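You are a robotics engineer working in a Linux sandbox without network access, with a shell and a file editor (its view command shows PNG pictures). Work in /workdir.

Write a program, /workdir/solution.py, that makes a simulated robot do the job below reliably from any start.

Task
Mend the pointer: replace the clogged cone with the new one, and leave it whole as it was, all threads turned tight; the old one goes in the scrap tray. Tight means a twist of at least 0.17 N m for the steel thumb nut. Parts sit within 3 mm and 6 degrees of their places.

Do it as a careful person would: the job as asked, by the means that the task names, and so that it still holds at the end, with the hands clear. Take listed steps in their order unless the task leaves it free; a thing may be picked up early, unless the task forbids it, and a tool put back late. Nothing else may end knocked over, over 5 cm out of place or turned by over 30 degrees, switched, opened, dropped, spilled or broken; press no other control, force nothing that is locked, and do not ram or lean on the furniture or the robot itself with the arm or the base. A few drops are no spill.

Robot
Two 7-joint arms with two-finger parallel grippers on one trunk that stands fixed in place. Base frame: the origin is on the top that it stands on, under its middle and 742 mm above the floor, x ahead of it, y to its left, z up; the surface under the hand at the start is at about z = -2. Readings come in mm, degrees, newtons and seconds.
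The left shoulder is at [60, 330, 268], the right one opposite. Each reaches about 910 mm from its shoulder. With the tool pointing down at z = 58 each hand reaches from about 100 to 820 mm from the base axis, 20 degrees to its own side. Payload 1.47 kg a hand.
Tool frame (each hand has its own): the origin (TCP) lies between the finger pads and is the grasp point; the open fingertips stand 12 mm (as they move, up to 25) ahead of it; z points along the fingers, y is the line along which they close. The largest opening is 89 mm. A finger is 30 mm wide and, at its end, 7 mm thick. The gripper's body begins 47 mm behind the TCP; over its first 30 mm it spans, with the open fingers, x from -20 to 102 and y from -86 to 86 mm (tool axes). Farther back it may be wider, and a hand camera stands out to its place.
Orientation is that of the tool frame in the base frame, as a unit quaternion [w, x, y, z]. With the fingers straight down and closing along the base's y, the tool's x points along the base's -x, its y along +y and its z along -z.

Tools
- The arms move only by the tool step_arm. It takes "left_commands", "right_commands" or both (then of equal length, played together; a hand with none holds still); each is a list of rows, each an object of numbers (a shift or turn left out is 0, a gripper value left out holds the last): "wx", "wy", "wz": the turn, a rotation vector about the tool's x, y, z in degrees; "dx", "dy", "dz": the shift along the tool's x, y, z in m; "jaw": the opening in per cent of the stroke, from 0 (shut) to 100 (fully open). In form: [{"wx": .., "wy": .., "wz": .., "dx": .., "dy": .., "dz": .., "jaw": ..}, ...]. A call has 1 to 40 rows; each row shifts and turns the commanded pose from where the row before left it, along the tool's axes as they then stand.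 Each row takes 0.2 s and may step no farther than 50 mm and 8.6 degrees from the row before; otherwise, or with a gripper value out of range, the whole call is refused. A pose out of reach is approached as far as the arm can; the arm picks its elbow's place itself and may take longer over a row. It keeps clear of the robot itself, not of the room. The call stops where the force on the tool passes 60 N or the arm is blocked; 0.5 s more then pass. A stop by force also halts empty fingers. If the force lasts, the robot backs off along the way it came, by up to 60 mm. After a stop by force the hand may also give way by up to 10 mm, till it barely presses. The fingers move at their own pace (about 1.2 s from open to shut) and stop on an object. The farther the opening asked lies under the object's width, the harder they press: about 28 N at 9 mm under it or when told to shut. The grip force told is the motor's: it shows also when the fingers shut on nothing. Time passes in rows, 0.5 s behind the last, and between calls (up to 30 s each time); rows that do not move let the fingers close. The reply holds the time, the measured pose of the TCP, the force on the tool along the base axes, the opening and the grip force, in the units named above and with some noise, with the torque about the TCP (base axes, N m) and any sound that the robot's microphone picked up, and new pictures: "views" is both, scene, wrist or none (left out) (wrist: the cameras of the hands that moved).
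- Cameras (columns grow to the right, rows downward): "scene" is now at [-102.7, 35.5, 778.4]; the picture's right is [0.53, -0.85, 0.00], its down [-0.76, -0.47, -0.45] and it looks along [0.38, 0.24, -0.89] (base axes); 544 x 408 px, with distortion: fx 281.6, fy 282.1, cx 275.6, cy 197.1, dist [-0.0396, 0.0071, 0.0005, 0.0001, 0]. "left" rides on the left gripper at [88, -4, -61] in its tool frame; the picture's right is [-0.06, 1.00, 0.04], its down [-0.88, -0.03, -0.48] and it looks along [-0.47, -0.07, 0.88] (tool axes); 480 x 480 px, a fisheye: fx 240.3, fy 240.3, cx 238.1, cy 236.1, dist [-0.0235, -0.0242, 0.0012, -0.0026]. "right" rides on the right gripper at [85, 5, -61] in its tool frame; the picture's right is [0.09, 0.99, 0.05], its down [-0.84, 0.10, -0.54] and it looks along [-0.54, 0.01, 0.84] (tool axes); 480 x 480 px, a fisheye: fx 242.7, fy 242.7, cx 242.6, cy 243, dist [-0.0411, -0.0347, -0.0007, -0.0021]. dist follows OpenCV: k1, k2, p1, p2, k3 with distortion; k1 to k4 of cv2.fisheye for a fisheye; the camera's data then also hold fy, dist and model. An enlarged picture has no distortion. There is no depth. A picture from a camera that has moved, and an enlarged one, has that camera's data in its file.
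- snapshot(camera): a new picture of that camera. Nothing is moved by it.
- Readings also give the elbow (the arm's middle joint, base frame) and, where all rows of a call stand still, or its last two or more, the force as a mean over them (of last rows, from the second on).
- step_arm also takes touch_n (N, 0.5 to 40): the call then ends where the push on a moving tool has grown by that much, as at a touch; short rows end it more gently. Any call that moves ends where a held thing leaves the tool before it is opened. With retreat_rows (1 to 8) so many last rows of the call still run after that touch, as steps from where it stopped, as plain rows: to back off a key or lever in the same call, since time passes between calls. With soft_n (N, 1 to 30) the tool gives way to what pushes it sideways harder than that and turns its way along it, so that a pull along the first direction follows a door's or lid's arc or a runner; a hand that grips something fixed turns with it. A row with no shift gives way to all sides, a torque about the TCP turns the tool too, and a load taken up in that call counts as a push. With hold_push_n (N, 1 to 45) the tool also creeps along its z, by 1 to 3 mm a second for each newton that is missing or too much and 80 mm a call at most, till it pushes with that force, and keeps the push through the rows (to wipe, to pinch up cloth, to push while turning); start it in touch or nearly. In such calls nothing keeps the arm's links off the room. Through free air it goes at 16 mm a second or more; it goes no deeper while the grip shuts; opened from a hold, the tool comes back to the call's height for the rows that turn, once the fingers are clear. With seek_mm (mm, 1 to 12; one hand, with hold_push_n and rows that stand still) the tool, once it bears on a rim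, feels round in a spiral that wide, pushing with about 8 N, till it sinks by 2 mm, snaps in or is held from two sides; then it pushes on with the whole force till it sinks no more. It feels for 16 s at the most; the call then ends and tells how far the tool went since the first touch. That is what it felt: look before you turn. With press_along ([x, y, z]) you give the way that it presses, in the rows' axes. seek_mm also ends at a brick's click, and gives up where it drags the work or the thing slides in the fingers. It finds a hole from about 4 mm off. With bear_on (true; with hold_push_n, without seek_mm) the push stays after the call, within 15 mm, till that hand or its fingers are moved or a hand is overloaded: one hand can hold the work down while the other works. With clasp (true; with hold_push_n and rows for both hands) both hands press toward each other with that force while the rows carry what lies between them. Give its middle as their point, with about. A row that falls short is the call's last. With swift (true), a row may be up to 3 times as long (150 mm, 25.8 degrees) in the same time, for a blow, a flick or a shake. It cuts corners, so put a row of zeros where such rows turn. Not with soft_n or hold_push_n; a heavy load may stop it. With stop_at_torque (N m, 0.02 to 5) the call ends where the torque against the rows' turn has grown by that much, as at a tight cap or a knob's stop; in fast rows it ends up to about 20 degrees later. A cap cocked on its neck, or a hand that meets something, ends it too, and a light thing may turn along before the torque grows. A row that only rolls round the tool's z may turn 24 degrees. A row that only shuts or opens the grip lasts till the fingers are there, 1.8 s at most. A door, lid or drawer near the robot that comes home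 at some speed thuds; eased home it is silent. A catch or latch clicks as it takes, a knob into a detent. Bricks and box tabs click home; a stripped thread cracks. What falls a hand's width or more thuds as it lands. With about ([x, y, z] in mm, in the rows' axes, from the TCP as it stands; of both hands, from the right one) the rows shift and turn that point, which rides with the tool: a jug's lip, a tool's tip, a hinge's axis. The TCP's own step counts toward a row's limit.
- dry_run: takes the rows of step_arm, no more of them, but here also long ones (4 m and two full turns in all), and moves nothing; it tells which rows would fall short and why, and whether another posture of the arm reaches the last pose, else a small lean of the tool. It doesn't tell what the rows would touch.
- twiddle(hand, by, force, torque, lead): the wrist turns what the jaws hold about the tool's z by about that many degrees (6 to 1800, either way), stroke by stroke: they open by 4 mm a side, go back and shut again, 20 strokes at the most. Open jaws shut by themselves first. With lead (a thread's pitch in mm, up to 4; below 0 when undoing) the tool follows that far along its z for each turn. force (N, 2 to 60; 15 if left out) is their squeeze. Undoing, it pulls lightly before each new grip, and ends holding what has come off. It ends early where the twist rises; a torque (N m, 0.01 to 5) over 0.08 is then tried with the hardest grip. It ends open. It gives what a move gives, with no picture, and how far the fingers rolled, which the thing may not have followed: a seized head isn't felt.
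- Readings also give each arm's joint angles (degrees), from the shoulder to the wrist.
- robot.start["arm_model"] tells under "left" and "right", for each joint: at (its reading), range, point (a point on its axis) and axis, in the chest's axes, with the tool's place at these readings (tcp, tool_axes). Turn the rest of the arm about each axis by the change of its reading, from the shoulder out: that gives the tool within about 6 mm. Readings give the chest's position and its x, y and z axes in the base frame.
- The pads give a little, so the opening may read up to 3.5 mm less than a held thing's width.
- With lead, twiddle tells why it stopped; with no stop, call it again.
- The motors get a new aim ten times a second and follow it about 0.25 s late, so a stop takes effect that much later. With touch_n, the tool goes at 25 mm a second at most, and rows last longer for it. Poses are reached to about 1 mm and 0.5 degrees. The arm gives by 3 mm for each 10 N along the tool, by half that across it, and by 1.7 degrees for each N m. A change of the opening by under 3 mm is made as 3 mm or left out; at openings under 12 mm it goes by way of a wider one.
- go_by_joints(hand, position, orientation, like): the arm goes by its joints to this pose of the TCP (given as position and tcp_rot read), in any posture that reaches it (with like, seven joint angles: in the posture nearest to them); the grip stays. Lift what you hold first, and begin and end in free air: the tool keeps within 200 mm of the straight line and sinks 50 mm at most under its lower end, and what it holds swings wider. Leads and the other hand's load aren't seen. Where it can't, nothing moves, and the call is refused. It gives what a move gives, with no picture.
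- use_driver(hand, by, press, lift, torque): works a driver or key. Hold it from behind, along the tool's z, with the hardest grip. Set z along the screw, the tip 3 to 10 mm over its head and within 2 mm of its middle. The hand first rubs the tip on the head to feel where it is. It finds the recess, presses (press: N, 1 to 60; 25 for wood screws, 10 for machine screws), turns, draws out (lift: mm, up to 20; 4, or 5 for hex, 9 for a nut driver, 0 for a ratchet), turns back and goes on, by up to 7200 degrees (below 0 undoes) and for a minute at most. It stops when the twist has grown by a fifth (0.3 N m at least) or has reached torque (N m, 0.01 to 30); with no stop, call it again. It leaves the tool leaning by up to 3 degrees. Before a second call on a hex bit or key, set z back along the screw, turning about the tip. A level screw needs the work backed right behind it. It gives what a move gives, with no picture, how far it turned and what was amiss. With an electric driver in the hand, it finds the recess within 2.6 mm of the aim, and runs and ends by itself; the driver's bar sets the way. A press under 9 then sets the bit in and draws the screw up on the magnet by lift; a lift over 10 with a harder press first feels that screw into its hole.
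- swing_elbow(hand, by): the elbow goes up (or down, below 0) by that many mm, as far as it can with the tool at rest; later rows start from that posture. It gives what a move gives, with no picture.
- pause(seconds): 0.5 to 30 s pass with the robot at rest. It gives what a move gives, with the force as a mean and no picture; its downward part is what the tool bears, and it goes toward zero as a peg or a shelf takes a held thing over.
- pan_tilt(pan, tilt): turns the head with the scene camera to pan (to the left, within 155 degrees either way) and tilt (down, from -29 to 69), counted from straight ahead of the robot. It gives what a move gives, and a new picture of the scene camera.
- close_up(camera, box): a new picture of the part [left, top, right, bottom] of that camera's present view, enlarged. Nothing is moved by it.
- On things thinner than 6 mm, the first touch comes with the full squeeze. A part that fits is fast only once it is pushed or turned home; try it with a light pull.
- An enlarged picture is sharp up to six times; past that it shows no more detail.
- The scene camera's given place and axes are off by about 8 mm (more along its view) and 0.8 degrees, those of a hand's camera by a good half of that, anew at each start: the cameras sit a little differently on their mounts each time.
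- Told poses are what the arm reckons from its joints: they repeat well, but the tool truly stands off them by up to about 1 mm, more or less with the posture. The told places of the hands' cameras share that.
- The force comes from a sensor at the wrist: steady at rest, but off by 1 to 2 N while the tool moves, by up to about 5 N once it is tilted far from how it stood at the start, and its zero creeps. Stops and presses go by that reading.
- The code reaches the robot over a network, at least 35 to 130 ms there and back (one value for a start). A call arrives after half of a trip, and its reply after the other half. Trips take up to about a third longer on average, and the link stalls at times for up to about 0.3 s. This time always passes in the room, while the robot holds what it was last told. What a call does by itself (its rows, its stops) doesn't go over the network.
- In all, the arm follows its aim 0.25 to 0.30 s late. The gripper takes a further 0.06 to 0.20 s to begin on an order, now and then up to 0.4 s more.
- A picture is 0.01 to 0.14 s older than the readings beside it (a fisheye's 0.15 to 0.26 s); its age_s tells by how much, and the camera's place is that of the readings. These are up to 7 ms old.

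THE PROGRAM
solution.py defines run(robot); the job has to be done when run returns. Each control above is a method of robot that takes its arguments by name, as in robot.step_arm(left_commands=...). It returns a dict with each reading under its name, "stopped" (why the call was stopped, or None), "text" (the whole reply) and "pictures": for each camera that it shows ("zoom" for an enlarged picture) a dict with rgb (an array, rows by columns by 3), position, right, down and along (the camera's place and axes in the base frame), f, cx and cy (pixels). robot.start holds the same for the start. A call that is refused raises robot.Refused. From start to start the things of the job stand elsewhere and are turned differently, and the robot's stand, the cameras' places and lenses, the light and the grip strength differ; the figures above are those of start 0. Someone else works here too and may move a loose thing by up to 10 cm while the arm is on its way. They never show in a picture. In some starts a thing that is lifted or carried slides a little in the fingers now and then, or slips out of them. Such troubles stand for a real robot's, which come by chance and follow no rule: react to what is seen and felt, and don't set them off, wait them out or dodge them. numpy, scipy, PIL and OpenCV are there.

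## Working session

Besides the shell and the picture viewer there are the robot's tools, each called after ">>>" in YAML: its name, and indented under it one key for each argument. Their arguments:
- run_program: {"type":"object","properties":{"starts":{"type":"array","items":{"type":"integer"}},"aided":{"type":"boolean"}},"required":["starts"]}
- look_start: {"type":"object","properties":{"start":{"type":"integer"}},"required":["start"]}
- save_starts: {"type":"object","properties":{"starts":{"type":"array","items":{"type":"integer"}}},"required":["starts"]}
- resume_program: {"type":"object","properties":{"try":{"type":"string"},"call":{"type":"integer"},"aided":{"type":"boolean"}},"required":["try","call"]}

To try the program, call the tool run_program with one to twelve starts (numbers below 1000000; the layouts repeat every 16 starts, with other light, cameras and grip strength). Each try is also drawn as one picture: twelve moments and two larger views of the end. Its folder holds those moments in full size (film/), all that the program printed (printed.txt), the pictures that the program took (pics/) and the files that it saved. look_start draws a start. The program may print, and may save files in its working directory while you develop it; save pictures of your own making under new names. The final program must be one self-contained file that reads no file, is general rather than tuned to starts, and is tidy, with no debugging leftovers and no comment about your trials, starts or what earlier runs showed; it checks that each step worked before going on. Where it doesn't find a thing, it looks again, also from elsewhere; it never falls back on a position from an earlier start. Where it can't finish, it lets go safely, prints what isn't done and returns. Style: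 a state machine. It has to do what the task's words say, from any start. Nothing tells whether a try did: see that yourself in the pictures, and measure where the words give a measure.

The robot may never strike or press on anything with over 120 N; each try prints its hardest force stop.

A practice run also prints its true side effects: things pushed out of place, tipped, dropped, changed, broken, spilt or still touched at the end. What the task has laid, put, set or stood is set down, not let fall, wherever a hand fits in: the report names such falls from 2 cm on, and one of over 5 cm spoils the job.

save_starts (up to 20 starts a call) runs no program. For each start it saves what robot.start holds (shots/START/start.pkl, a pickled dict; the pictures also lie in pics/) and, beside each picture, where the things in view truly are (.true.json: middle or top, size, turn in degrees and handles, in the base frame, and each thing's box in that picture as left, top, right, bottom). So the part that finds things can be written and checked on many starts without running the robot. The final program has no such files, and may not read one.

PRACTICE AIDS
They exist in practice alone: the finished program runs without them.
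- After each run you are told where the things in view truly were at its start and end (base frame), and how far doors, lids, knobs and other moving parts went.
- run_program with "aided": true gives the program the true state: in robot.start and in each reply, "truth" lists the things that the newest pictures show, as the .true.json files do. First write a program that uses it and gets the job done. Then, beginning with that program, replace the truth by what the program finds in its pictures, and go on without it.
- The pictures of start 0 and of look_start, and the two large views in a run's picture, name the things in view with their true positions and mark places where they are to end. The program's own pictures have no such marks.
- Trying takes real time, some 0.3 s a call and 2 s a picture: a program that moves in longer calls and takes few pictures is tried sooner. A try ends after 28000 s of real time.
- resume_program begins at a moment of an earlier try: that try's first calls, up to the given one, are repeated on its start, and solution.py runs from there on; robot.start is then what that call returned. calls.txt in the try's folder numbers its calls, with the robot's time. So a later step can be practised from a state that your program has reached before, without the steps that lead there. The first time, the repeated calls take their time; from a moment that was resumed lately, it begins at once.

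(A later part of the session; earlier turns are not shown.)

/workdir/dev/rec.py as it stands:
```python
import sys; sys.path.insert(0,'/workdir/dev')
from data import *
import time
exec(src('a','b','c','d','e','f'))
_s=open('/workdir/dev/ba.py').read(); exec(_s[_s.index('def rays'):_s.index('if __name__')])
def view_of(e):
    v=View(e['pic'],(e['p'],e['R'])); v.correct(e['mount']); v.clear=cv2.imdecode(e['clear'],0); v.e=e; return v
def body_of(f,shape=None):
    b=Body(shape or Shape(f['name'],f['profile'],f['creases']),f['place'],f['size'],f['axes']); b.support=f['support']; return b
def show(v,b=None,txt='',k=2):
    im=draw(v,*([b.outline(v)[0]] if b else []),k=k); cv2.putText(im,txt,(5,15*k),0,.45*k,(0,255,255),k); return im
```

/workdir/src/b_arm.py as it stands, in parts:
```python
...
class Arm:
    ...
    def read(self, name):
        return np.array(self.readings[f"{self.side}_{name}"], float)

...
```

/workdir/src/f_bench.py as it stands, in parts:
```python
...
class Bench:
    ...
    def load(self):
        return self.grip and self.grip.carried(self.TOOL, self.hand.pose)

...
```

>>> run_program:
  starts: [0,1,2,4,6,9,10,13,14,15]
  aided: true

```text
start 0: the program ran to its end; ended at 644 s after 358 calls; force stops 0; side effects: none; picture: runs/040_start0/film.png
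truly, at the start (base frame, mm): new cone middle [395.0, 312.0, 13.0], turned -89.0 degrees; pointer hood middle [286.0, 278.0, 64.0], turned -79.0 degrees; scrap tray top [244.0, 101.0, 2.0], turned -144.0 degrees; leaflet middle [533.0, 368.0, 122.0], turned -96.0 degrees; tone block middle [346.0, -69.0, 8.0], turned -69.0 degrees; tone block middle [387.0, -159.0, 8.0], turned 0.0 degrees; scrap tray middle [244.0, 101.0, 11.0], turned -144.0 degrees; tone block middle [202.0, -23.0, 8.0], turned -79.0 degrees; tone block middle [368.0, -241.0, 8.0], turned 175.0 degrees; pointer base middle [286.0, 278.0, 41.0], turned -79.0 degrees; tone scale frame middle [218.0, -230.0, 5.0], turned -96.0 degrees
truly, at the end (base frame, mm): new cone middle [288.0, 282.0, 42.0], turned -69.0 degrees; pointer hood middle [287.0, 282.0, 64.0], turned -76.0 degrees; clogged cone middle [236.0, 113.0, 17.0], turned -137.0 degrees; scrap tray top [242.0, 105.0, 2.0], turned -143.0 degrees; scrap tray middle [242.0, 105.0, 11.0], turned -143.0 degrees; pointer base middle [287.0, 282.0, 41.0], turned -80.0 degrees; tone block middle [202.0, -23.0, 8.0], turned -79.0 degrees; tone block middle [346.0, -69.0, 8.0], turned -69.0 degrees; tone block middle [368.0, -241.0, 8.0], turned 175.0 degrees; tone block middle [387.0, -159.0, 8.0], turned 0.0 degrees; tone block middle [303.0, -341.0, 8.0], turned -57.0 degrees; tone scale frame middle [218.0, -230.0, 5.0], turned -96.0 degrees; leaflet middle [533.0, 368.0, 122.0], turned -96.0 degrees; tone block middle [240.0, -431.0, 8.0], turned -154.0 degrees
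The nut is tightened with 0.27 N m.
The pointer is mended, and the clogged cone is in the scrap tray.

start 1: the program ran to its end; ended at 723 s after 419 calls; force stops 0; side effects: none; picture: runs/040_start1/film.png
truly, at the start (base frame, mm): new cone middle [247.0, 512.0, 13.0], turned -169.0 degrees; pointer hood middle [228.0, 343.0, 64.0], turned -87.0 degrees; scrap tray top [299.0, 207.0, 2.0], turned -95.0 degrees; tone block middle [465.0, 32.0, 9.0], turned 47.0 degrees; tone block middle [377.0, 73.0, 9.0], turned -131.0 degrees; tone block middle [279.0, 76.0, 9.0], turned -58.0 degrees; tone block middle [485.0, -100.0, 9.0], turned 165.0 degrees; scrap tray middle [299.0, 207.0, 12.0], turned -95.0 degrees; tone scale frame middle [334.0, -120.0, 5.0], turned -77.0 degrees; tone block middle [474.0, -228.0, 9.0], turned -77.0 degrees; pointer base middle [228.0, 343.0, 41.0], turned -87.0 degrees; leaflet middle [463.0, 480.0, 138.0], turned -83.0 degrees
truly, at the end (base frame, mm): new cone middle [231.0, 344.0, 42.0], turned 151.0 degrees; pointer hood middle [231.0, 344.0, 64.0], turned -86.0 degrees; clogged cone middle [298.0, 210.0, 17.0], turned -119.0 degrees; scrap tray top [299.0, 207.0, 2.0], turned -95.0 degrees; scrap tray middle [299.0, 207.0, 12.0], turned -95.0 degrees; pointer base middle [231.0, 344.0, 41.0], turned -88.0 degrees; tone block middle [279.0, 76.0, 9.0], turned -58.0 degrees; tone block middle [377.0, 73.0, 9.0], turned -131.0 degrees; tone block middle [465.0, 32.0, 9.0], turned 47.0 degrees; leaflet middle [463.0, 480.0, 138.0], turned -83.0 degrees; tone block middle [360.0, -316.0, 9.0], turned -4.0 degrees; tone block middle [453.0, -336.0, 9.0], turned -138.0 degrees; tone block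 middle [474.0, -228.0, 9.0], turned -77.0 degrees; tone scale frame middle [334.0, -120.0, 5.0], turned -77.0 degrees; tone block middle [485.0, -100.0, 9.0], turned 165.0 degrees
The nut is tightened with 0.24 N m.
The pointer is mended, and the clogged cone is in the scrap tray.

start 2: the program ran to its end; ended at 586 s after 331 calls; force stops 0; side effects: none; picture: runs/040_start2/film.png
truly, at the start (base frame, mm): new cone middle [439.0, 402.0, 7.0], turned 175.0 degrees; pointer hood middle [367.0, 259.0, 59.0], turned -117.0 degrees; scrap tray top [406.0, 104.0, -5.0], turned -117.0 degrees; tone block middle [417.0, -28.0, 2.0], turned -99.0 degrees; scrap tray middle [406.0, 104.0, 4.0], turned -117.0 degrees; leaflet middle [642.0, 166.0, 122.0], turned -107.0 degrees; tone block middle [294.0, -17.0, 2.0], turned -58.0 degrees; tone block middle [457.0, -148.0, 2.0], turned -50.0 degrees; pointer base middle [367.0, 259.0, 36.0], turned -117.0 degrees; tone block middle [337.0, -286.0, 2.0], turned 149.0 degrees; tone scale frame middle [252.0, -238.0, -1.0], turned -103.0 degrees
truly, at the end (base frame, mm): pointer hood middle [367.0, 261.0, 59.0], turned -115.0 degrees; clogged cone middle [408.0, 106.0, 10.0], turned -137.0 degrees; scrap tray top [406.0, 104.0, -5.0], turned -117.0 degrees; scrap tray middle [406.0, 104.0, 4.0], turned -117.0 degrees; pointer base middle [367.0, 261.0, 36.0], turned -117.0 degrees; tone block middle [417.0, -28.0, 2.0], turned -99.0 degrees; tone block middle [294.0, -17.0, 2.0], turned -58.0 degrees; leaflet middle [642.0, 166.0, 122.0], turned -107.0 degrees; tone block middle [457.0, -148.0, 2.0], turned -50.0 degrees; tone block middle [337.0, -286.0, 2.0], turned 149.0 degrees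; tone scale frame middle [252.0, -238.0, -1.0], turned -103.0 degrees; tone block middle [348.0, -423.0, 2.0], turned -72.0 degrees; tone block middle [229.0, -488.0, 2.0], turned -83.0 degrees
The nut is tightened with 0.27 N m.
The pointer is mended, and the clogged cone is in the scrap tray.

start 4: the program ran to its end; ended at 673 s after 379 calls; force stops 0; side effects: none; picture: runs/040_start4/film.png
truly, at the start (base frame, mm): new cone middle [298.0, 454.0, 9.0], turned -47.0 degrees; pointer hood middle [344.0, 375.0, 58.0], turned -87.0 degrees; scrap tray top [350.0, 169.0, -2.0], turned -97.0 degrees; pointer base middle [344.0, 375.0, 36.0], turned -87.0 degrees; leaflet middle [575.0, 301.0, 136.0], turned -99.0 degrees; tone block middle [362.0, 34.0, 5.0], turned -98.0 degrees; scrap tray middle [350.0, 169.0, 8.0], turned -97.0 degrees; tone block middle [261.0, 67.0, 5.0], turned -94.0 degrees; tone block middle [381.0, -87.0, 5.0], turned 20.0 degrees; tone scale frame middle [237.0, -138.0, 1.0], turned -113.0 degrees; tone block middle [390.0, -198.0, 5.0], turned -148.0 degrees
truly, at the end (base frame, mm): new cone middle [344.0, 377.0, 37.0], turned -127.0 degrees; clamp collar middle [344.0, 377.0, 59.0], turned -89.0 degrees; steel thumb nut middle [344.0, 377.0, 73.0], turned -27.0 degrees; pointer hood middle [344.0, 377.0, 58.0], turned -90.0 degrees; clogged cone middle [351.0, 174.0, 13.0], turned -121.0 degrees; scrap tray top [350.0, 169.0, -2.0], turned -97.0 degrees; scrap tray middle [350.0, 169.0, 8.0], turned -97.0 degrees; tone block middle [261.0, 67.0, 5.0], turned -94.0 degrees; tone block middle [362.0, 34.0, 5.0], turned -98.0 degrees; pointer base middle [344.0, 377.0, 36.0], turned -86.0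 degrees; leaflet middle [575.0, 301.0, 136.0], turned -99.0 degrees; tone block middle [381.0, -87.0, 5.0], turned 20.0 degrees; tone block middle [337.0, -309.0, 5.0], turned -99.0 degrees; tone block middle [390.0, -198.0, 5.0], turned -148.0 degrees; tone scale frame middle [237.0, -138.0, 1.0], turned -113.0 degrees; tone block middle [255.0, -387.0, 5.0], turned -110.0 degrees
FETCH: the new cone is no longer under the hand
FETCH: the new cone is not seen at its place
The nut is tightened with 0.26 N m.
The pointer is mended, and the clogged cone is in the scrap tray.

start 6: the program ran to its end; ended at 987 s after 578 calls; force stops 0; side effects: none; picture: runs/040_start6/film.png
truly, at the start (base frame, mm): new cone middle [252.0, 558.0, 8.0], turned 171.0 degrees; pointer hood middle [357.0, 412.0, 57.0], turned -88.0 degrees; scrap tray top [344.0, 241.0, -3.0], turned -95.0 degrees; leaflet middle [544.0, 355.0, 127.0], turned -88.0 degrees; pointer base middle [357.0, 412.0, 35.0], turned -88.0 degrees; tone block middle [419.0, 0.0, 4.0], turned 19.0 degrees; tone block middle [375.0, 118.0, 4.0], turned -105.0 degrees; tone block middle [297.0, 114.0, 4.0], turned -52.0 degrees; tone block middle [492.0, -58.0, 4.0], turned -143.0 degrees; tone scale frame middle [324.0, -80.0, 0.0], turned -90.0 degrees; scrap tray middle [344.0, 241.0, 7.0], turned -95.0 degrees; tone block middle [494.0, -171.0, 4.0], turned -72.0 degrees; tone block middle [452.0, -276.0, 4.0], turned -101.0 degrees
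truly, at the end (base frame, mm): new cone middle [359.0, 418.0, 36.0], turned 142.0 degrees; clamp collar middle [359.0, 417.0, 58.0], turned -43.0 degrees; steel thumb nut middle [359.0, 417.0, 72.0], turned 113.0 degrees; pointer hood middle [359.0, 417.0, 57.0], turned -86.0 degrees; clogged cone middle [346.0, 240.0, 12.0], turned -127.0 degrees; scrap tray top [344.0, 241.0, -3.0], turned -95.0 degrees; scrap tray middle [344.0, 241.0, 7.0], turned -95.0 degrees; tone block middle [297.0, 114.0, 4.0], turned -52.0 degrees; tone block middle [375.0, 118.0, 4.0], turned -105.0 degrees; pointer base middle [359.0, 417.0, 35.0], turned -88.0 degrees; leaflet middle [544.0, 355.0, 127.0], turned -88.0 degrees; tone block middle [419.0, 0.0, 4.0], turned 19.0 degrees; tone block middle [452.0, -276.0, 4.0], turned -101.0 degrees; tone block middle [494.0, -171.0, 4.0], turned -72.0 degrees; tone block middle [251.0, -312.0, 4.0], turned -3.0 degrees; tone scale frame middle [324.0, -80.0, 0.0], turned -90.0 degrees
FETCH: the collar is no longer under the hand
FETCH: the collar is not seen at its place
The nut is tightened with 0.25 N m.
The pointer is mended, and the clogged cone is in the scrap tray.

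start 9: the program ran to its end; ended at 627 s after 338 calls; force stops 0; side effects: none; picture: runs/040_start9/film.png
truly, at the start (base frame, mm): new cone middle [244.0, 569.0, 8.0], turned 102.0 degrees; pointer hood middle [305.0, 377.0, 58.0], turned -72.0 degrees; scrap tray top [301.0, 241.0, -3.0], turned -105.0 degrees; leaflet middle [527.0, 439.0, 133.0], turned -96.0 degrees; tone block middle [444.0, -34.0, 5.0], turned 9.0 degrees; pointer base middle [305.0, 377.0, 36.0], turned -72.0 degrees; tone block middle [486.0, -101.0, 5.0], turned -153.0 degrees; tone block middle [386.0, 112.0, 5.0], turned -68.0 degrees; tone scale frame middle [323.0, -114.0, 1.0], turned -86.0 degrees; tone block middle [291.0, 110.0, 5.0], turned -51.0 degrees; tone block middle [482.0, -222.0, 5.0], turned -24.0 degrees; scrap tray middle [301.0, 241.0, 7.0], turned -105.0 degrees
truly, at the end (base frame, mm): new cone middle [305.0, 381.0, 37.0], turned 66.0 degrees; pointer hood middle [304.0, 380.0, 58.0], turned -73.0 degrees; clogged cone middle [301.0, 241.0, 12.0], turned -104.0 degrees; scrap tray top [301.0, 241.0, -3.0], turned -105.0 degrees; scrap tray middle [301.0, 241.0, 7.0], turned -105.0 degrees; pointer base middle [304.0, 380.0, 36.0], turned -72.0 degrees; tone block middle [291.0, 110.0, 5.0], turned -51.0 degrees; tone block middle [386.0, 112.0, 5.0], turned -68.0 degrees; leaflet middle [527.0, 439.0, 133.0], turned -96.0 degrees; tone block middle [427.0, -307.0, 5.0], turned -88.0 degrees; tone block middle [482.0, -222.0, 5.0], turned -24.0 degrees; tone block middle [331.0, -371.0, 5.0], turned -43.0 degrees; tone block middle [444.0, -34.0, 5.0], turned 9.0 degrees; tone scale frame middle [323.0, -114.0, 1.0],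 turned -86.0 degrees; tone block middle [486.0, -101.0, 5.0], turned -153.0 degrees
The nut is tightened with 0.30 N m.
The pointer is mended, and the clogged cone is in the scrap tray.

start 10: the program ran to its end; ended at 647 s after 367 calls; force stops 0; side effects: none; picture: runs/040_start10/film.png
truly, at the start (base frame, mm): new cone middle [196.0, 532.0, 12.0], turned 161.0 degrees; pointer hood middle [250.0, 393.0, 63.0], turned -77.0 degrees; scrap tray top [282.0, 211.0, 1.0], turned -93.0 degrees; tone block middle [380.0, 93.0, 7.0], turned -113.0 degrees; tone block middle [447.0, -29.0, 7.0], turned -27.0 degrees; tone block middle [366.0, -74.0, 7.0], turned -170.0 degrees; tone block middle [259.0, 102.0, 7.0], turned -110.0 degrees; scrap tray middle [282.0, 211.0, 10.0], turned -93.0 degrees; tone scale frame middle [278.0, -134.0, 4.0], turned -89.0 degrees; leaflet middle [528.0, 337.0, 124.0], turned -85.0 degrees; tone block middle [373.0, -233.0, 7.0], turned -110.0 degrees; tone block middle [405.0, -302.0, 7.0], turned -94.0 degrees
truly, at the end (base frame, mm): new cone middle [252.0, 395.0, 41.0], turned 117.0 degrees; clamp collar middle [252.0, 395.0, 64.0], turned -79.0 degrees; pointer hood middle [252.0, 395.0, 63.0], turned -77.0 degrees; clogged cone middle [285.0, 213.0, 16.0], turned -123.0 degrees; scrap tray top [282.0, 211.0, 1.0], turned -93.0 degrees; scrap tray middle [282.0, 211.0, 10.0], turned -93.0 degrees; tone block middle [259.0, 102.0, 7.0], turned -110.0 degrees; pointer base middle [252.0, 395.0, 41.0], turned -75.0 degrees; tone block middle [380.0, 93.0, 7.0], turned -113.0 degrees; leaflet middle [528.0, 337.0, 124.0], turned -85.0 degrees; tone block middle [405.0, -302.0, 7.0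], turned -94.0 degrees; tone block middle [373.0, -233.0, 7.0], turned -110.0 degrees; tone block middle [447.0, -29.0, 7.0], turned -27.0 degrees; tone block middle [366.0, -74.0, 7.0], turned -170.0 degrees; tone scale frame middle [278.0, -134.0, 4.0], turned -89.0 degrees; tone block middle [201.0, -355.0, 7.0], turned -37.0 degrees
FETCH: the nut is no longer under the hand
FETCH: the nut is not seen at its place
The nut is tightened with 0.29 N m.
The pointer is mended, and the clogged cone is in the scrap tray.

start 13: the program ran to its end; ended at 618 s after 359 calls; force stops 0; side effects: none; picture: runs/040_start13/film.png
truly, at the start (base frame, mm): new cone middle [184.0, 437.0, 12.0], turned 109.0 degrees; pointer hood middle [302.0, 324.0, 65.0], turned -101.0 degrees; scrap tray top [273.0, 182.0, 0.0], turned -91.0 degrees; tone block middle [389.0, 57.0, 7.0], turned -152.0 degrees; leaflet middle [575.0, 415.0, 120.0], turned -88.0 degrees; tone block middle [385.0, -65.0, 7.0], turned -9.0 degrees; tone block middle [282.0, 39.0, 7.0], turned -78.0 degrees; tone block middle [430.0, -134.0, 7.0], turned -173.0 degrees; scrap tray middle [273.0, 182.0, 9.0], turned -91.0 degrees; pointer base middle [302.0, 324.0, 41.0], turned -101.0 degrees; tone scale frame middle [269.0, -157.0, 3.0], turned -103.0 degrees
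truly, at the end (base frame, mm): new cone middle [304.0, 328.0, 42.0], turned 83.0 degrees; pointer hood middle [303.0, 328.0, 65.0], turned -101.0 degrees; clogged cone middle [274.0, 183.0, 16.0], turned -135.0 degrees; scrap tray top [273.0, 182.0, 0.0], turned -91.0 degrees; scrap tray middle [273.0, 182.0, 9.0], turned -91.0 degrees; pointer base middle [303.0, 328.0, 41.0], turned -102.0 degrees; tone block middle [282.0, 39.0, 7.0], turned -78.0 degrees; tone block middle [389.0, 57.0, 7.0], turned -152.0 degrees; tone block middle [385.0, -65.0, 7.0], turned -9.0 degrees; tone block middle [386.0, -315.0, 7.0], turned -126.0 degrees; tone block middle [351.0, -398.0, 7.0], turned -98.0 degrees; tone block middle [430.0, -134.0, 7.0], turned -173.0 degrees; tone block middle [248.0, -348.0, 7.0], turned -14.0 degrees; tone scale frame middle [269.0, -157.0, 3.0], turned -103.0 degrees; leaflet middle [575.0, 415.0, 120.0], turned -88.0 degrees
The nut is tightened with 0.25 N m.
The pointer is mended, and the clogged cone is in the scrap tray.

start 14: the program ran to its end; ended at 624 s after 366 calls; force stops 0; side effects: none; picture: runs/040_start14/film.png
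truly, at the start (base frame, mm): new cone middle [303.0, 492.0, 8.0], turned -164.0 degrees; pointer hood middle [411.0, 354.0, 61.0], turned -97.0 degrees; scrap tray top [405.0, 180.0, -4.0], turned -86.0 degrees; tone block middle [436.0, 12.0, 4.0], turned -98.0 degrees; tone block middle [309.0, 70.0, 4.0], turned -72.0 degrees; pointer base middle [411.0, 354.0, 38.0], turned -97.0 degrees; tone block middle [451.0, -78.0, 4.0], turned 4.0 degrees; scrap tray middle [405.0, 180.0, 5.0], turned -86.0 degrees; leaflet middle [616.0, 186.0, 133.0], turned -96.0 degrees; tone scale frame middle [301.0, -139.0, 0.0], turned -100.0 degrees; tone block middle [430.0, -168.0, 4.0], turned -174.0 degrees
truly, at the end (base frame, mm): new cone middle [413.0, 356.0, 38.0], turned 179.0 degrees; clamp collar middle [413.0, 357.0, 62.0], turned -100.0 degrees; steel thumb nut middle [413.0, 356.0, 77.0], turned -75.0 degrees; pointer hood middle [413.0, 356.0, 61.0], turned -96.0 degrees; clogged cone middle [406.0, 182.0, 12.0], turned -125.0 degrees; scrap tray top [405.0, 180.0, -4.0], turned -86.0 degrees; scrap tray middle [405.0, 180.0, 5.0], turned -86.0 degrees; tone block middle [309.0, 70.0, 4.0], turned -72.0 degrees; pointer base middle [413.0, 356.0, 38.0], turned -98.0 degrees; tone block middle [436.0, 12.0, 4.0], turned -98.0 degrees; leaflet middle [616.0, 186.0, 133.0], turned -96.0 degrees; tone block middle [451.0, -78.0, 4.0], turned 4.0 degrees; tone block middle [449.0, -264.0, 4.0], turned -53.0 degrees; tone block middle [430.0, -168.0, 4.0], turned -174.0 degrees; tone block middle [383.0, -389.0, 4.0], turned -165.0 degrees; tone block middle [279.0, -357.0, 4.0], turned -78.0 degrees
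FETCH: the new cone is no longer under the hand
FETCH: the new cone is not seen at its place
The nut is tightened with 0.26 N m.
The pointer is mended, and the clogged cone is in the scrap tray.

start 15: the program ran to its end; ended at 681 s after 355 calls; force stops 0; side effects: none; picture: runs/040_start15/film.png
truly, at the start (base frame, mm): new cone middle [217.0, 421.0, 8.0], turned -83.0 degrees; pointer hood middle [326.0, 312.0, 60.0], turned -102.0 degrees; scrap tray top [360.0, 158.0, -4.0], turned -114.0 degrees; tone block middle [429.0, 52.0, 3.0], turned -116.0 degrees; tone block middle [428.0, -31.0, 3.0], turned 6.0 degrees; scrap tray middle [360.0, 158.0, 6.0], turned -114.0 degrees; leaflet middle [523.0, 423.0, 118.0], turned -92.0 degrees; tone block middle [291.0, 19.0, 3.0], turned -112.0 degrees; pointer base middle [326.0, 312.0, 37.0], turned -102.0 degrees; tone block middle [479.0, -147.0, 3.0], turned -130.0 degrees; tone scale frame middle [345.0, -174.0, -1.0], turned -90.0 degrees; tone block middle [441.0, -243.0, 3.0], turned -107.0 degrees
truly, at the end (base frame, mm): new cone middle [328.0, 318.0, 37.0], turned -117.0 degrees; pointer hood middle [328.0, 317.0, 60.0], turned -104.0 degrees; clogged cone middle [360.0, 158.0, 12.0], turned -129.0 degrees; scrap tray top [360.0, 157.0, -4.0], turned -114.0 degrees; scrap tray middle [360.0, 157.0, 6.0], turned -114.0 degrees; pointer base middle [328.0, 317.0, 37.0], turned -102.0 degrees; tone block middle [291.0, 19.0, 3.0], turned -112.0 degrees; tone block middle [429.0, 52.0, 3.0], turned -116.0 degrees; tone block middle [428.0, -31.0, 3.0], turned 6.0 degrees; leaflet middle [523.0, 423.0, 118.0], turned -92.0 degrees; tone block middle [441.0,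 -243.0, 3.0], turned -107.0 degrees; tone block middle [442.0, -376.0, 3.0], turned -73.0 degrees; tone scale frame middle [345.0, -174.0, -1.0], turned -90.0 degrees; tone block middle [352.0, -384.0, 3.0], turned -25.0 degrees; tone block middle [479.0, -147.0, 3.0], turned -130.0 degrees
The nut is tightened with 0.31 N m.
The pointer is mended, and the clogged cone is in the scrap tray.
```

```bash
cd /workdir && sed -i "s/lift_off scrap fetch/lift_off scrap find fetch/" dev/sm && dev/sm 040; for r in 0 1 4 6 10 14; do echo $r; grep -E "^ +examine" runs/040_start$r/log.txt | sed -E 's/ +/ /g' | cut -c1-120 | head -12; done
```

```text
0 L0 extra  | pop -13.8 snap 29.1
1 L1 extra make_room measure park fetch set_on slide_back | pop -16.3 snap 19.1
2 L2 extra  | pop -3.3 snap 12.7
4 L4 extra recover recover find fetch fetch | pop -9.5 snap 29.1
     == fetch 158 the new cone is no longer under the hand == recover 162
     == fetch 167 the new cone is not seen at its place == recover 169
6 L6 extra recover recover find pick_up recover find pick_up recover find pick_up recover find fetch fetch park fetch set_on | pop -8.4 snap -0.3
     == fetch 177 the collar is no longer under the hand == recover 182
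     == fetch 187 the collar is not seen at its place == recover 189
9 L9 extra  | pop -18.3 snap 19.
10 L10 extra recover recover find fetch fetch | pop -14.8 snap 29.8
     == fetch 198 the nut is no longer under the hand == recover 203
     == fetch 208 the nut is not seen at its place == recover 210
13 L13 extra  | pop -13.4 snap 36.8
14 L14 extra recover recover find fetch fetch | pop 0.2 -9. snap 0. -0.5
     == fetch 156 the new cone is no longer under the hand == recover 160
     == fetch 165 the new cone is not seen at its place == recover 167
15 L15 extra  | pop -7.5 snap 18.5
0
 examine clogged cone [238.15 108.51 2.53] [235.92 112.7 17.52] tilt 0 toward 0 sup 0.61
 examine clogged cone [241.05 107.44 -0.97] [235.59 112.38 17.52] tilt 0 toward 0 sup 0.75
1
 examine clogged cone [297.67 210.41 2.17] [298.13 210.32 17.11] tilt 0 toward 0 sup 0.92
 examine clogged cone [297.44 207.47 -1.33] [298.41 210.32 17.11] tilt 0 toward 0 sup 0.67
4
 examine clogged cone [350.45 174.13 -1.52] [351.09 174.04 13.03] tilt 0 toward 0 sup 0.78
 examine new cone [297.17 454.2 -5.02] NO
 examine new cone [265. 505. -5.02] [264.94 505.62 9.53] tilt 0 toward 0 sup 0.86
 examine clogged cone [351.41 169.04 -5.02] [351.16 174.24 13.03] tilt 0 toward 0 sup 0.61
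6
 examine clogged cone [347.25 240.49 -2.87] [347.46 241.2 11.7 ] tilt 0 toward 0 sup 0.65
 examine collar [289.4 629.72 -6.37] NO
 examine collar [265. 500. -6.37] NO
 examine collar [365. 525. -6.37] [362.48 551.88 4.53] tilt 90 toward 146 sup 0.52
 examine collar [362.48 551.88 -6.37] NO
 examine collar [320. 405. -6.37] NO
 examine collar [365. 525. -6.37] NO
 examine collar [335. 385. -6.37] NO
 examine collar [365. 460. -6.37] NO
 examine collar [255. 495. -6.37] NO
 examine collar [335. 715. -6.37] NO
 examine collar [370. 380. -6.37] NO
10
 examine clogged cone [285.22 213.86 0.76] [284.21 213.32 15.93] tilt 0 toward 0 sup 0.93
 examine nut [335.39 480.83 -2.74] NO
 examine nut [360. 565. -2.74] [358.35 567.11 4.79] tilt 0 toward 0 sup 0.71
 examine clogged cone [282.69 210.56 -2.74] [284.54 213.41 15.93] tilt 0 toward 0 sup 0.70
14
 examine clogged cone [405.93 183.27 -3.45] [405.24 182.81 12.17] tilt 0 toward 0 sup 0.88
 examine new cone [302.27 492.08 -6.95] NO
 examine new cone [365. 455. -6.95] [362.95 456.17 8.67] tilt 0 toward 0 sup 0.89
 examine clogged cone [405.88 182.19 -6.95] [405.5 183.25 12.17] tilt 0 toward 0 sup 0.66
```

```bash
cd /workdir && awk '/== fetch 177/{f=1} f' runs/040_start6/log.txt | grep -E "^ +examine|TRUE clamp|^== [^p]|== p[ia]" | sed -E 's/ +/ /g' | cut -c1-100 | head -48; grep -B3 -A3 "heard" runs/040_start14/log.txt | grep -v HOLD | sed -E 's/ J \[[^]]*\]//; s/ +/ /g' | cut -c1-130
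```

```text
== fetch 177
 TRUE clamp collar [329.0, 700.0, 0.0] -8.0 0 [-7.0, 7.0]
== recover 182
== fetch 187
== recover 189
== find 193
 examine collar [289.4 629.72 -6.37] NO
 TRUE clamp collar [338.0, 716.0, 0.0] -8.0 0 [-7.0, 7.0]
 examine collar [265. 500. -6.37] NO
 examine collar [365. 525. -6.37] [362.48 551.88 4.53] tilt 90 toward 146 sup 0.52
== pick_up 215
== recover 222
== find 227
 examine collar [362.48 551.88 -6.37] NO
 examine collar [320. 405. -6.37] NO
 examine collar [365. 525. -6.37] NO
 examine collar [335. 385. -6.37] NO
 examine collar [365. 460. -6.37] NO
 examine collar [255. 495. -6.37] NO
 examine collar [335. 715. -6.37] NO
 examine collar [370. 380. -6.37] NO
 examine collar [320. 430. -6.37] NO
 examine collar [385. 445. -6.37] NO
 examine collar [395. 420. -6.37] NO
 examine collar [340. 455. -6.37] [367.49 454.67 4.53] tilt 90 toward 74 sup 0.60
== pick_up 307
== recover 314
== find 319
 examine collar [367.49 454.67 -6.37] [370.12 454.53 4.53] tilt 90 toward 68 sup 0.55
== pick_up 326
== recover 329
== find 334
 examine collar [370.12 454.53 -6.37] NO
 examine collar [330. 390. -6.37] NO
 examine collar [370. 380. -6.37] NO
 examine collar [260. 490. -6.37] NO
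 examine collar [320. 410. -6.37] NO
 examine collar [335. 715. -6.37] [336.75 716.96 0.87] tilt 0 toward 0 sup 0.70
== fetch 381
 TRUE clamp collar [339.0, 717.0, 0.0] -9.0 0 [-7.0, 7.0]
== set_on 389
 TRUE clamp collar [362.0, 385.0, 104.0] -47.0 0 [97.0, 111.0]
 TRUE clamp collar [362.0, 386.0, 104.0] -47.0 0 [97.0, 111.0]
 TRUE clamp collar [358.0, 414.0, 104.0] -47.0 0 [97.0, 111.0]
 TRUE clamp collar [358.0, 414.0, 87.0] -47.0 0 [80.0, 94.0]
 TRUE clamp collar [358.0, 414.0, 85.0] -47.0 0 [78.0, 92.0]
 TRUE clamp collar [358.0, 414.0, 88.0] -47.0 0 [81.0, 95.0]
 TRUE clamp collar [360.0, 414.0, 87.0] -47.0 0 [80.0, 94.0]
 TRUE pointer hood [412.0, 354.0, 61.0] -97.0 0 [14.0, 108.0]
 TRUE pointer base [412.0, 354.0, 38.0] -97.0 0 [-8.0, 83.0]
51 t78 l pull_hood/clasp/shut_on/set_jaws [411.1 354.5 86.2] y-122.0 F [ 0.2 -0.4 0. ] T0.00 w56.0 heard: pop
 52 fit clasp hood [411.13 355.23 14.78] d [0.12 0.9 0. ] size 1.033 tilt 0.0 sup 0.90 agree 0.63
53 t79 l pull_hood/press [410.8 354.5 86.6] y-122.0 F [ 1.6 0. -4.9] T0.00 w56.0 heard: snap
 TRUE pointer hood [411.0, 354.0, 62.0] -97.0 0 [15.0, 109.0]
54 t80 l pull_hood/press [410.8 354.5 86.6] y-122.0 F [ 3.3 0. -9. ] T0.00 w56.0 
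55 t81 l pull_hood/press [412.1 355. 93. ] y-121.9 F [ 0.3 -0.4 -0.3] T-0.01 w56.0 heard: pop
 TRUE pointer hood [412.0, 355.0, 68.0] -97.0 0 [21.0, 115.0]
56 t82 l pull_hood/move [411.3 354.6 100.9] y-122.0 F [ 0.1 -0.2 -0.3] T-0.01 w56.0 
--
 TRUE pointer hood [412.0, 356.0, 135.0] -96.0 0 [88.0, 182.0]
338 t582 l set_on/feel_to [411.5 355.4 151.5] y-125.1 F [-0.3 0.5 -0.5] T0.00 w55.6 
 TRUE pointer hood [412.0, 356.0, 127.0] -96.0 0 [80.0, 174.0]
339 t589 l set_on/feel_to [412. 356.2 85.8] y-125.1 F [-0.4 1.3 0.3] T0.02 w55.6 TOUCH heard: snap
 TRUE new cone [413.0, 356.0, 38.0] 179.0 0 [22.0, 54.0]
 TRUE steel thumb nut [413.0, 356.0, 77.0] -75.0 0 [69.0, 85.0]
 TRUE pointer hood [413.0, 356.0, 61.0] -96.0 0 [14.0, 108.0]
```

```bash
cd /workdir && grep -B3 -E "examine collar \[(365|335|340)\. " runs/040_start6/log.txt | grep -E "^[0-9]|examine c" | awk '/examine c/{print n, $0} {n=$1}' | sed -E 's/ +/ /g' | cut -c1-90; cat > /tmp/v.py <<'E'
exec(open('dev/rec.py').read())
D=load('runs/040_start6')
print([(e['n'],e['tag'].split('/')[-2][:3]) for e in D if 190<e['n']<385])
E
python3 /tmp/v.py
```

```text
 examine collar [265. 500. -6.37] NO
214 examine collar [365. 525. -6.37] [362.48 551.88 4.53] tilt 90 toward 146 sup 0.52
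examine examine collar [320. 405. -6.37] NO
248 examine collar [365. 525. -6.37] NO
252 examine collar [335. 385. -6.37] NO
256 examine collar [365. 460. -6.37] NO
examine examine collar [255. 495. -6.37] NO
274 examine collar [335. 715. -6.37] NO
examine examine collar [395. 420. -6.37] NO
306 examine collar [340. 455. -6.37] [367.49 454.67 4.53] tilt 90 toward 74 sup 0.60
380 examine collar [335. 715. -6.37] [336.75 716.96 0.87] tilt 0 toward 0 sup 0.70
[(195, 'exa'), (197, 'exa'), (200, 'sur'), (202, 'sur'), (204, 'sur'), (209, 'exa'), (211, 'exa'), (213, 'exa'), (215, 'exa'), (222, 'loo'), (229, 'exa'), (231, 'exa'), (234, 'sur'), (236, 'sur'), (238, 'sur'), (243, 'exa'), (245, 'exa'), (247, 'exa'), (249, 'exa'), (251, 'exa'), (253, 'exa'), (255, 'exa'), (257, 'exa'), (260, 'sur'), (262, 'sur'), (264, 'sur'), (266, 'sur'), (269, 'exa'), (271, 'exa'), (273, 'exa'), (275, 'exa'), (277, 'exa'), (279, 'exa'), (281, 'exa'), (283, 'exa'), (286, 'sur'), (288, 'sur'), (290, 'sur'), (292, 'sur'), (294, 'sur'), (297, 'exa'), (299, 'exa'), (301, 'exa'), (303, 'exa'), (305, 'exa'), (307, 'exa'), (314, 'loo'), (321, 'fin'), (322, 'fin'), (324, 'exa'), (326, 'exa'), (329, 'loo'), (336, 'fin'), (337, 'fin'), (339, 'exa'), (341, 'exa'), (344, 'sur'), (346, 'sur'), (348, 'sur'), (353, 'exa'), (355, 'exa'), (357, 'exa'), (359, 'exa'), (361, 'exa'), (363, 'exa'), (365, 'exa'), (367, 'exa'), (370, 'sur'), (372, 'sur'), (374, 'sur'), (376, 'sur'), (379, 'exa'), (381, 'exa'), (383, 'loo')]
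```

```bash
cd /workdir && cat > /tmp/v.py <<'E'
exec(open('dev/rec.py').read())
D={e['n']:e for e in load('runs/040_start6')}
ims=[]
for n in (213,215,273,275,305,307,379,381,200,266):
    v=view_of(D[n]); im=show(v,None,str(n),k=1); ims.append(cv2.resize(im,(320,320)))
cv2.imwrite('/tmp/m.png',np.vstack([np.hstack(ims[:5]),np.hstack(ims[5:])]))
E
python3 /tmp/v.py
```

```text
(no output)
```

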